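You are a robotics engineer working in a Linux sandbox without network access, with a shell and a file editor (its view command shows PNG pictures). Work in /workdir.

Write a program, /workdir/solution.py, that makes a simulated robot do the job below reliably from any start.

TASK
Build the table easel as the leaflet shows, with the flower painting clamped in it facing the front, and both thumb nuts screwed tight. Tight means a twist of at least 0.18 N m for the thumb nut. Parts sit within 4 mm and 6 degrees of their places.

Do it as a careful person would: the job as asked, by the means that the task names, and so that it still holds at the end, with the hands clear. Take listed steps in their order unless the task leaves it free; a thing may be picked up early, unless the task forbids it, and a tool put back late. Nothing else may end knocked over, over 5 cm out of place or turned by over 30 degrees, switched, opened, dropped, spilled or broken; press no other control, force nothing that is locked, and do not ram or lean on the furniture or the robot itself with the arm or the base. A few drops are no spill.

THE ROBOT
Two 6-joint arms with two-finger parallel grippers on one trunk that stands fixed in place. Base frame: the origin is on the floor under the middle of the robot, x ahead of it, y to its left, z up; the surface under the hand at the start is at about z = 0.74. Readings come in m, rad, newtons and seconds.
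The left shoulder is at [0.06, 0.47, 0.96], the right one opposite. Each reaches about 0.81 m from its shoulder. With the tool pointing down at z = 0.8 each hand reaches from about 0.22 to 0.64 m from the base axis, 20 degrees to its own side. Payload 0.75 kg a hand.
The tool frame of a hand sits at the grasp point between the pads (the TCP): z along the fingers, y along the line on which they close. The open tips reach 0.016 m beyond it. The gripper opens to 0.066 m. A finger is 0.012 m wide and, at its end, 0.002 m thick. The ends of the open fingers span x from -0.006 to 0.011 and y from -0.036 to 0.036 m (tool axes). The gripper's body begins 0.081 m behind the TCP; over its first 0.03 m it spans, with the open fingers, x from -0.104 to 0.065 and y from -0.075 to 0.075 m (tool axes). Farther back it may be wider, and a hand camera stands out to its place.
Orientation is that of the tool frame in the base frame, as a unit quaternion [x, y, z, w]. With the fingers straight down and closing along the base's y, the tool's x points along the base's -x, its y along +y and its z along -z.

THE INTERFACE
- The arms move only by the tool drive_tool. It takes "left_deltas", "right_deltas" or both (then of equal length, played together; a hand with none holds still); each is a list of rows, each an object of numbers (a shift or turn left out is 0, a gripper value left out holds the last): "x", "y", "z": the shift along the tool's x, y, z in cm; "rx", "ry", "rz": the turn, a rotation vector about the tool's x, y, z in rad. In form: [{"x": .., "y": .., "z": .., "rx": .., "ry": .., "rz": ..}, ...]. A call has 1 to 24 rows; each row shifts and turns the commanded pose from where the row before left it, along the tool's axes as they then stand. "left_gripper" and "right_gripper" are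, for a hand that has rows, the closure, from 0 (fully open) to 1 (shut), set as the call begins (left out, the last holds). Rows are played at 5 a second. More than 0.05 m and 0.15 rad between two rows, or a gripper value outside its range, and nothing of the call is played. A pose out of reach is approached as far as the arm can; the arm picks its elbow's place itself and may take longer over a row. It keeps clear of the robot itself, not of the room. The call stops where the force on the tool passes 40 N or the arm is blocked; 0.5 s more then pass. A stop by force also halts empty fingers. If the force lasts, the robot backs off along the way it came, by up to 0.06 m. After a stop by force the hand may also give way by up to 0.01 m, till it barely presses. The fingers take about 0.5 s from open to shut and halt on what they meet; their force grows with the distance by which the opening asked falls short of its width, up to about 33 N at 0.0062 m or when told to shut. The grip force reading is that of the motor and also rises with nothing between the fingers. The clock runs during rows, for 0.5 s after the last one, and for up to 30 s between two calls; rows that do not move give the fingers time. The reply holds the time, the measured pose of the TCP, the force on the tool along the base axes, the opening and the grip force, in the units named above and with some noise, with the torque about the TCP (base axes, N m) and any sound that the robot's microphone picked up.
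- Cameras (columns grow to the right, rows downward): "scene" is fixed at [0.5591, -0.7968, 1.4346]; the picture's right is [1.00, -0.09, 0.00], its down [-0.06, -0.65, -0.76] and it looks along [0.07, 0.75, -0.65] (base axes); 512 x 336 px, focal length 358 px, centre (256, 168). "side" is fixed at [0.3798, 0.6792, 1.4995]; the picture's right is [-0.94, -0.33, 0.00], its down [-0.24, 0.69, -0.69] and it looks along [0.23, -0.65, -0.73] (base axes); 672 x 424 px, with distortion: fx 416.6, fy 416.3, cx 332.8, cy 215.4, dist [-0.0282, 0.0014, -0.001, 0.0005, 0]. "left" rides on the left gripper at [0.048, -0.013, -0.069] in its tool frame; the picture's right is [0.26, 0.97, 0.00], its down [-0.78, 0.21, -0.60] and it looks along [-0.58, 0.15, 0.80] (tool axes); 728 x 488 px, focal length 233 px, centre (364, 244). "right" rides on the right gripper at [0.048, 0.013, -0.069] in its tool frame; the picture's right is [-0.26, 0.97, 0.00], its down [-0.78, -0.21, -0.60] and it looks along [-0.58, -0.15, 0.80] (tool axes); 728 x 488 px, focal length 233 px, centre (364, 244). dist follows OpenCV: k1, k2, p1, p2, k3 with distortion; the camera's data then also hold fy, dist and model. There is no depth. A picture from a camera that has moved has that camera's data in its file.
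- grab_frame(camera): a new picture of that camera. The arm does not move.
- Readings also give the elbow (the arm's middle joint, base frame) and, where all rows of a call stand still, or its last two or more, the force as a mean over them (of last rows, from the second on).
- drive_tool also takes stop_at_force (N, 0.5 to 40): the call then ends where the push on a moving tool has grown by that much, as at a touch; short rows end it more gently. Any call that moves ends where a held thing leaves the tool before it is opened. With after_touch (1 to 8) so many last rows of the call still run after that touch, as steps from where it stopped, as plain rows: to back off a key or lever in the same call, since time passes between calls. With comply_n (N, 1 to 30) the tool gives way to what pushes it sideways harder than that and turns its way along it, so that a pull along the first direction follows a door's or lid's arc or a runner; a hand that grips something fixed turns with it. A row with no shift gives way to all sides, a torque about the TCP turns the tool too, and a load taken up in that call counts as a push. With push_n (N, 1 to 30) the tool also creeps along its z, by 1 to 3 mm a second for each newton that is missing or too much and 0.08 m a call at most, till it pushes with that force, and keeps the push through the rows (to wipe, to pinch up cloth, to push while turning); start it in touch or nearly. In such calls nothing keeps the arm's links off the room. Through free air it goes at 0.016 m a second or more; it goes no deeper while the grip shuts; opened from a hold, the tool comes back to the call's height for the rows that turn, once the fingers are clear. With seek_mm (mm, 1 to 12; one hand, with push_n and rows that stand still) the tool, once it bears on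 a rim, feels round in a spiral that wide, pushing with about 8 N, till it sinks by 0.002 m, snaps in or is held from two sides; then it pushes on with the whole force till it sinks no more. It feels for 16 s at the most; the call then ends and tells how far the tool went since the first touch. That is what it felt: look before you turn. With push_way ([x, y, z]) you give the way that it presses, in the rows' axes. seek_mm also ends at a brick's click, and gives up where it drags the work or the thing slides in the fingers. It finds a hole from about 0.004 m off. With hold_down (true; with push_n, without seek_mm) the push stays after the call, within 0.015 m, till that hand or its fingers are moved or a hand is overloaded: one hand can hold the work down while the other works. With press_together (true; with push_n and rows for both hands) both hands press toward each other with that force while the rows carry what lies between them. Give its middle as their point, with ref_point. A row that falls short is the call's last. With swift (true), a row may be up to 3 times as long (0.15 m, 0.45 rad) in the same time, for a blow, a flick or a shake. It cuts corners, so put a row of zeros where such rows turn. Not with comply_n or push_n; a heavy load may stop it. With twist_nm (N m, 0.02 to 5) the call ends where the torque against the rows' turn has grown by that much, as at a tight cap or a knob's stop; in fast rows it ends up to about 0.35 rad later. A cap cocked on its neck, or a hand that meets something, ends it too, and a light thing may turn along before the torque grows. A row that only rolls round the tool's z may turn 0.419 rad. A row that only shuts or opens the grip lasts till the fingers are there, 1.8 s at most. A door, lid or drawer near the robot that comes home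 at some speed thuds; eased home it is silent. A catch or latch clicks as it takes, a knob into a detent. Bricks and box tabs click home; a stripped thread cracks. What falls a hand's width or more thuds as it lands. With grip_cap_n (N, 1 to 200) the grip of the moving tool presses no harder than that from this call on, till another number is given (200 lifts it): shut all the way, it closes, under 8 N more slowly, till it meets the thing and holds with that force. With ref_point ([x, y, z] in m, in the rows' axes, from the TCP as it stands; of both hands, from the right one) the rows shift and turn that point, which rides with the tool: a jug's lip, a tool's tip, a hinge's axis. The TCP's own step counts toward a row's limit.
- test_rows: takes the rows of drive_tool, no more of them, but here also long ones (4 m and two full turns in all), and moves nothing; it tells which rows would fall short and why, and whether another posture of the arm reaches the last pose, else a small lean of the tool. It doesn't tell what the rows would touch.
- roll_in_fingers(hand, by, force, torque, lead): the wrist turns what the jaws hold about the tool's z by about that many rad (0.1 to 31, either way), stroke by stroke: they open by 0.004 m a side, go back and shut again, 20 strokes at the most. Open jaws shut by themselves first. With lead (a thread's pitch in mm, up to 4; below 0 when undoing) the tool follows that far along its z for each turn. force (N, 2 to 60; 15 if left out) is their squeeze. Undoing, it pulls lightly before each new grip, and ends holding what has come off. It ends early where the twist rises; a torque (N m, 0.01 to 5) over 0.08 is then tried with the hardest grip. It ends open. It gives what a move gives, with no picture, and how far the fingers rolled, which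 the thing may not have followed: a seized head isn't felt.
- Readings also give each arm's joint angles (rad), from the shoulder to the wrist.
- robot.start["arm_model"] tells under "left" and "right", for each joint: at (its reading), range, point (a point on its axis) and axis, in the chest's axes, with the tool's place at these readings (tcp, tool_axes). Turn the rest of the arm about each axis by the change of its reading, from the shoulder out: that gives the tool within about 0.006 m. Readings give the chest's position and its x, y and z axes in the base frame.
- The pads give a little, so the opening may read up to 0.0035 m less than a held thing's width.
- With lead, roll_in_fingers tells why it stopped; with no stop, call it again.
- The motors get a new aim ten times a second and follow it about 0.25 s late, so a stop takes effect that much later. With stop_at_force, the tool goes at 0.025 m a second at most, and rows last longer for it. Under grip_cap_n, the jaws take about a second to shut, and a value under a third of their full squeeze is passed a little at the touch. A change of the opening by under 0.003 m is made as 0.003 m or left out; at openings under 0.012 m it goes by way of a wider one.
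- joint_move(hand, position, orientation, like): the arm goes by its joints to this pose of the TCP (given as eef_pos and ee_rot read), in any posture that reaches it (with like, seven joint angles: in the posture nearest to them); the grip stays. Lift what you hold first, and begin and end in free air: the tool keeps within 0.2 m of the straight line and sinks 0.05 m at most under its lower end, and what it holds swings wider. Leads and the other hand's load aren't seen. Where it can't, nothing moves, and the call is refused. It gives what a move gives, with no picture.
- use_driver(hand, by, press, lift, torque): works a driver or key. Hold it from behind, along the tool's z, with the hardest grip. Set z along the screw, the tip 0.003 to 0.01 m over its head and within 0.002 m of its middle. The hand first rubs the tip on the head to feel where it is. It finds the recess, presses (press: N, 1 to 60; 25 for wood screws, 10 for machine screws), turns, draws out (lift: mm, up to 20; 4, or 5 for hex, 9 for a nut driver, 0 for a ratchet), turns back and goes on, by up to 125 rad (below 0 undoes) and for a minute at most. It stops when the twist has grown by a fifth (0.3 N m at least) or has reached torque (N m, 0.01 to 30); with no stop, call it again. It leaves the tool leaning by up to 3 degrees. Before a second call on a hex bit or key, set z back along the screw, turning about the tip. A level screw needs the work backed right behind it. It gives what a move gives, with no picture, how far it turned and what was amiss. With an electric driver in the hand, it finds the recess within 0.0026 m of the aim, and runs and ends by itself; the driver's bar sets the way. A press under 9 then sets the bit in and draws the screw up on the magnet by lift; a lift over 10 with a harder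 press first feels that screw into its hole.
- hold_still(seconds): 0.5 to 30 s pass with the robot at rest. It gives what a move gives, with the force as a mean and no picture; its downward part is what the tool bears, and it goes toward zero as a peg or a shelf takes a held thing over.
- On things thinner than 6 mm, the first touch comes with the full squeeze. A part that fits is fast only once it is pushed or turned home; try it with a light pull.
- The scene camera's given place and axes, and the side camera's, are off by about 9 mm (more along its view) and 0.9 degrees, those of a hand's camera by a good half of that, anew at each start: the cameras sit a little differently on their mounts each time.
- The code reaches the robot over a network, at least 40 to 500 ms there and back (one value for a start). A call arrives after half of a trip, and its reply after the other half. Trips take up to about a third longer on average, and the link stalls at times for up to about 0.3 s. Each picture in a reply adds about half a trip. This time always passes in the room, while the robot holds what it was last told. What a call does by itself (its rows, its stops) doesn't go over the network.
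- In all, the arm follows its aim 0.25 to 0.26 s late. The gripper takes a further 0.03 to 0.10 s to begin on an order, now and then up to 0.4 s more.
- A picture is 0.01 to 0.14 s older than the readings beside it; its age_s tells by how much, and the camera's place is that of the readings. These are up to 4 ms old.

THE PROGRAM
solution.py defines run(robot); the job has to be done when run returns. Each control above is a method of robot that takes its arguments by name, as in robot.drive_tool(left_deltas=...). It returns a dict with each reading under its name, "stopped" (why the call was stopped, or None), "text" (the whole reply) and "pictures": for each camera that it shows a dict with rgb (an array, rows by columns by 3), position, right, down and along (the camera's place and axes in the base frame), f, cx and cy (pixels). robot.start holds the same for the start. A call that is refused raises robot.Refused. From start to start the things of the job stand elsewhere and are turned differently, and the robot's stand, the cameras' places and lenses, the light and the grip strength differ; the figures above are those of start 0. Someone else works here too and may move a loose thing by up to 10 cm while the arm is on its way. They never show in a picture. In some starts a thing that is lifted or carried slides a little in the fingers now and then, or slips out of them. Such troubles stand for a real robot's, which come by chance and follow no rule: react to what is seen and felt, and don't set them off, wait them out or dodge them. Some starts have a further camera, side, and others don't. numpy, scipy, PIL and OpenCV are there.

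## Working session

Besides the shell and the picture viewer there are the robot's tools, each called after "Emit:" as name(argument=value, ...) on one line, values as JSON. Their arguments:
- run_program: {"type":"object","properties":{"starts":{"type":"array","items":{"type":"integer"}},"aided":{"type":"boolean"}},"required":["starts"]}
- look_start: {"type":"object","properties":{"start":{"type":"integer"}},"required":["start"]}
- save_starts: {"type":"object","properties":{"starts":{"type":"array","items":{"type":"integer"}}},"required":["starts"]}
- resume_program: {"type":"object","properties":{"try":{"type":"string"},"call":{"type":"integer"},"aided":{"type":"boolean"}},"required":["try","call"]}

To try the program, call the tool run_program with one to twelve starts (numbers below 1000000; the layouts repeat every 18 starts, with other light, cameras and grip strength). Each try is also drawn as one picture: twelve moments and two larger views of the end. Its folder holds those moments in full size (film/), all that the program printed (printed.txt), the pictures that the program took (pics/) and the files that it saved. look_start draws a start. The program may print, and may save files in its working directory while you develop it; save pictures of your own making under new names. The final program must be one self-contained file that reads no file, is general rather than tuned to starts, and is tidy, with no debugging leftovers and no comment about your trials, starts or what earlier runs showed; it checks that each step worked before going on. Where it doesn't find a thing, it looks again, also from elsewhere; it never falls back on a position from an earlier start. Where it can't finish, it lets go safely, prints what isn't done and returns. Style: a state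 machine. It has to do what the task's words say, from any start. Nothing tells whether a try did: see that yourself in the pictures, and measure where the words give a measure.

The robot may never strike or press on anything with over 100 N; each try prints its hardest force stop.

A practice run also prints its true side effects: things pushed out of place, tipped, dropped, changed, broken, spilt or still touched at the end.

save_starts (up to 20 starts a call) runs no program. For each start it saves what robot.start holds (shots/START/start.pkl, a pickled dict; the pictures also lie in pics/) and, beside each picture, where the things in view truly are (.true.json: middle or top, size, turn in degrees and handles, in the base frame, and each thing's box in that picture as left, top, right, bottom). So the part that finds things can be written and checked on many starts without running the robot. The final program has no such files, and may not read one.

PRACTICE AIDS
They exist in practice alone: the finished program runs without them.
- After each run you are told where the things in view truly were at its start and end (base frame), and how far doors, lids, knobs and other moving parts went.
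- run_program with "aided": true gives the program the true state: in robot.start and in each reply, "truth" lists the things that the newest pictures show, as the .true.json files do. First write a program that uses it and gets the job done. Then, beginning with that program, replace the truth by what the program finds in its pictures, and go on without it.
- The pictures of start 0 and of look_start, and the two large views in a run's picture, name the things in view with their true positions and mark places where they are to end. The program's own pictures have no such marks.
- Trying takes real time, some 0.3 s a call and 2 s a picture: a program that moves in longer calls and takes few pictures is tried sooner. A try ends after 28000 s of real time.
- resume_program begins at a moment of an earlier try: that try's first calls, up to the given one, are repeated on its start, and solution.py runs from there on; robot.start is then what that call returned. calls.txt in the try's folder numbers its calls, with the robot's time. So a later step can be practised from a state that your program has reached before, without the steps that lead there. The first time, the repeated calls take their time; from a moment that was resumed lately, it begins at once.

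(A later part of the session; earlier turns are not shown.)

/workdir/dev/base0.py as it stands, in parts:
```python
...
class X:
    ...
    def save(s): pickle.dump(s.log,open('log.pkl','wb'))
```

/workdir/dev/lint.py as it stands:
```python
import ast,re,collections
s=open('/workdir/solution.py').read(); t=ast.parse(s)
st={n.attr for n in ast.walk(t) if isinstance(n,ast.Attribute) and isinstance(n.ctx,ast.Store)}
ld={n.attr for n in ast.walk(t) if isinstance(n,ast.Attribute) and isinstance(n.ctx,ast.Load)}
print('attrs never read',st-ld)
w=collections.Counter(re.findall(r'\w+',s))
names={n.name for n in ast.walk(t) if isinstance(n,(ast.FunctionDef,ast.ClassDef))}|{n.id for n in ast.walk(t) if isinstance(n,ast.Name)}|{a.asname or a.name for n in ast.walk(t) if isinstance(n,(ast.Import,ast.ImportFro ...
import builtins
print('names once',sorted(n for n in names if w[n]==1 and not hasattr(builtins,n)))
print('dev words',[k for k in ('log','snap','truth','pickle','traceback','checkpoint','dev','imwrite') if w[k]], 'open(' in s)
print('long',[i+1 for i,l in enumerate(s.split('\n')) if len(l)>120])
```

```bash
cd /workdir; python - <<'E'
from PIL import Image, ImageDraw
ims=[]
for s in range(388,398):
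    im=Image.open(f'runs/076_start{s}/film.png').convert('RGB').crop((640,600,1280,1000))
    ImageDraw.Draw(im).text((4,4),str(s),fill=(255,0,0)); ims.append(im)
W=Image.new('RGB',(640*3,400*4))
for i,im in enumerate(ims): W.paste(im,(640*(i%3),400*(i//3)))
W.save('/tmp/ends076.png')
E
```

```text
(no output)
```

View /tmp/ends076.png

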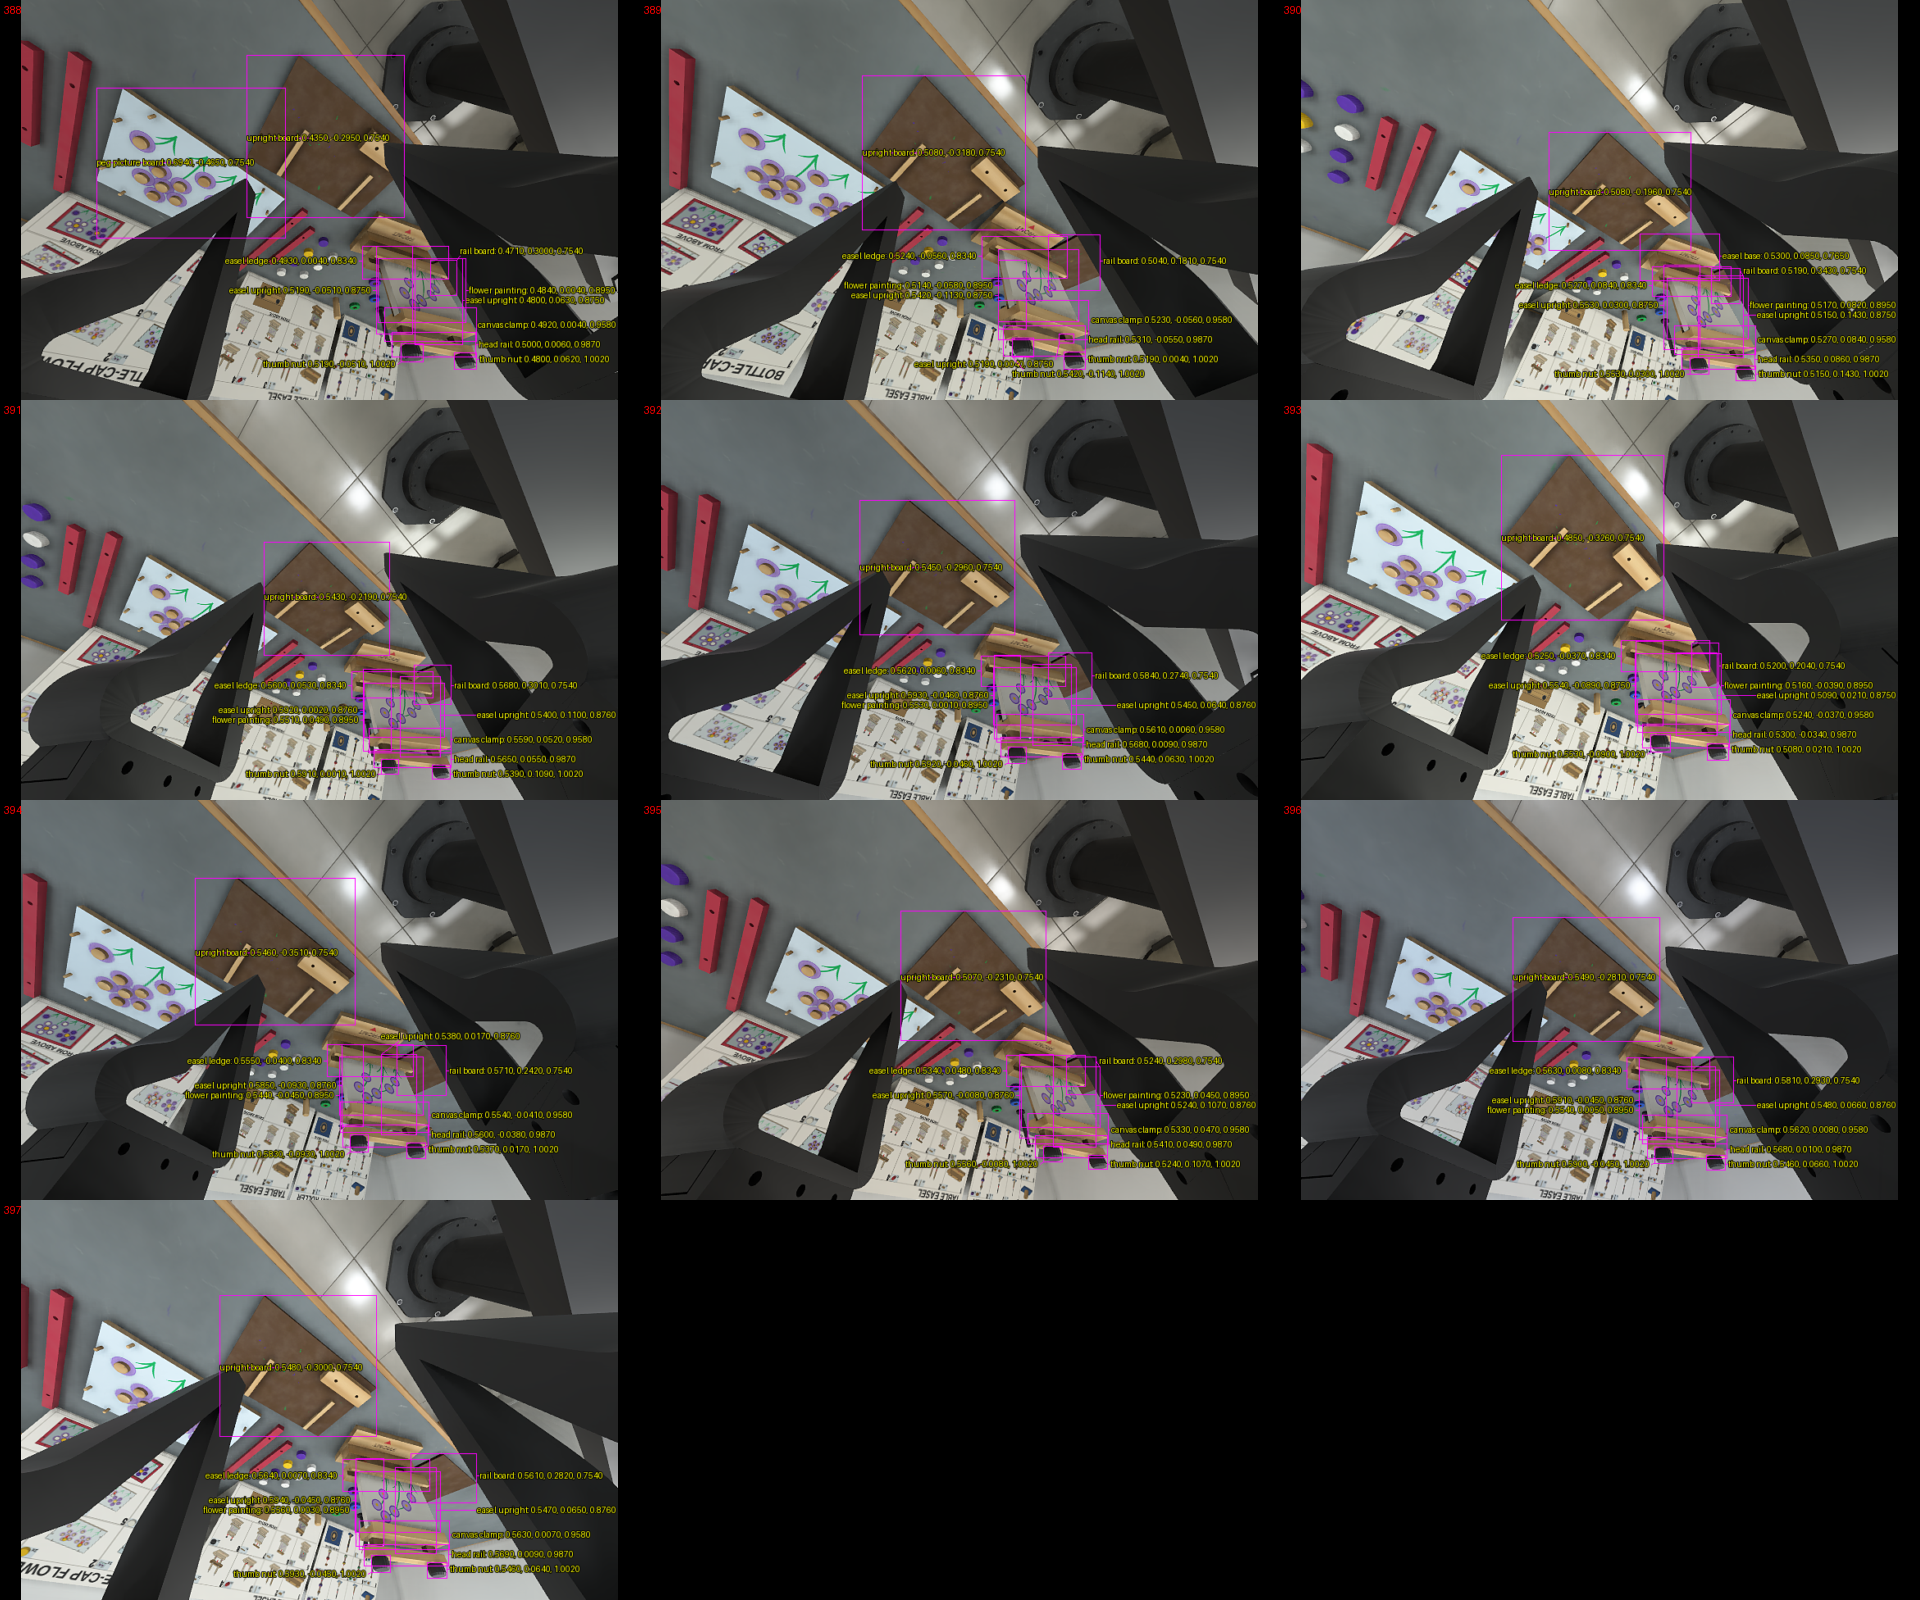

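```bash
cd /workdir; grep -n "^TWISTS" solution.py; python dev/lint.py; cmp solution.py dev/final_v11.py && echo final_is_v11
```

```text
2304:TWISTS = 0.3, 0.22  # N m at which a stroke stops, the second if the fingers slip sooner; a nut is tight from 0.18 on
attrs never read set()
names once ['__len__']
dev words [] False
long []
final_is_v11
```

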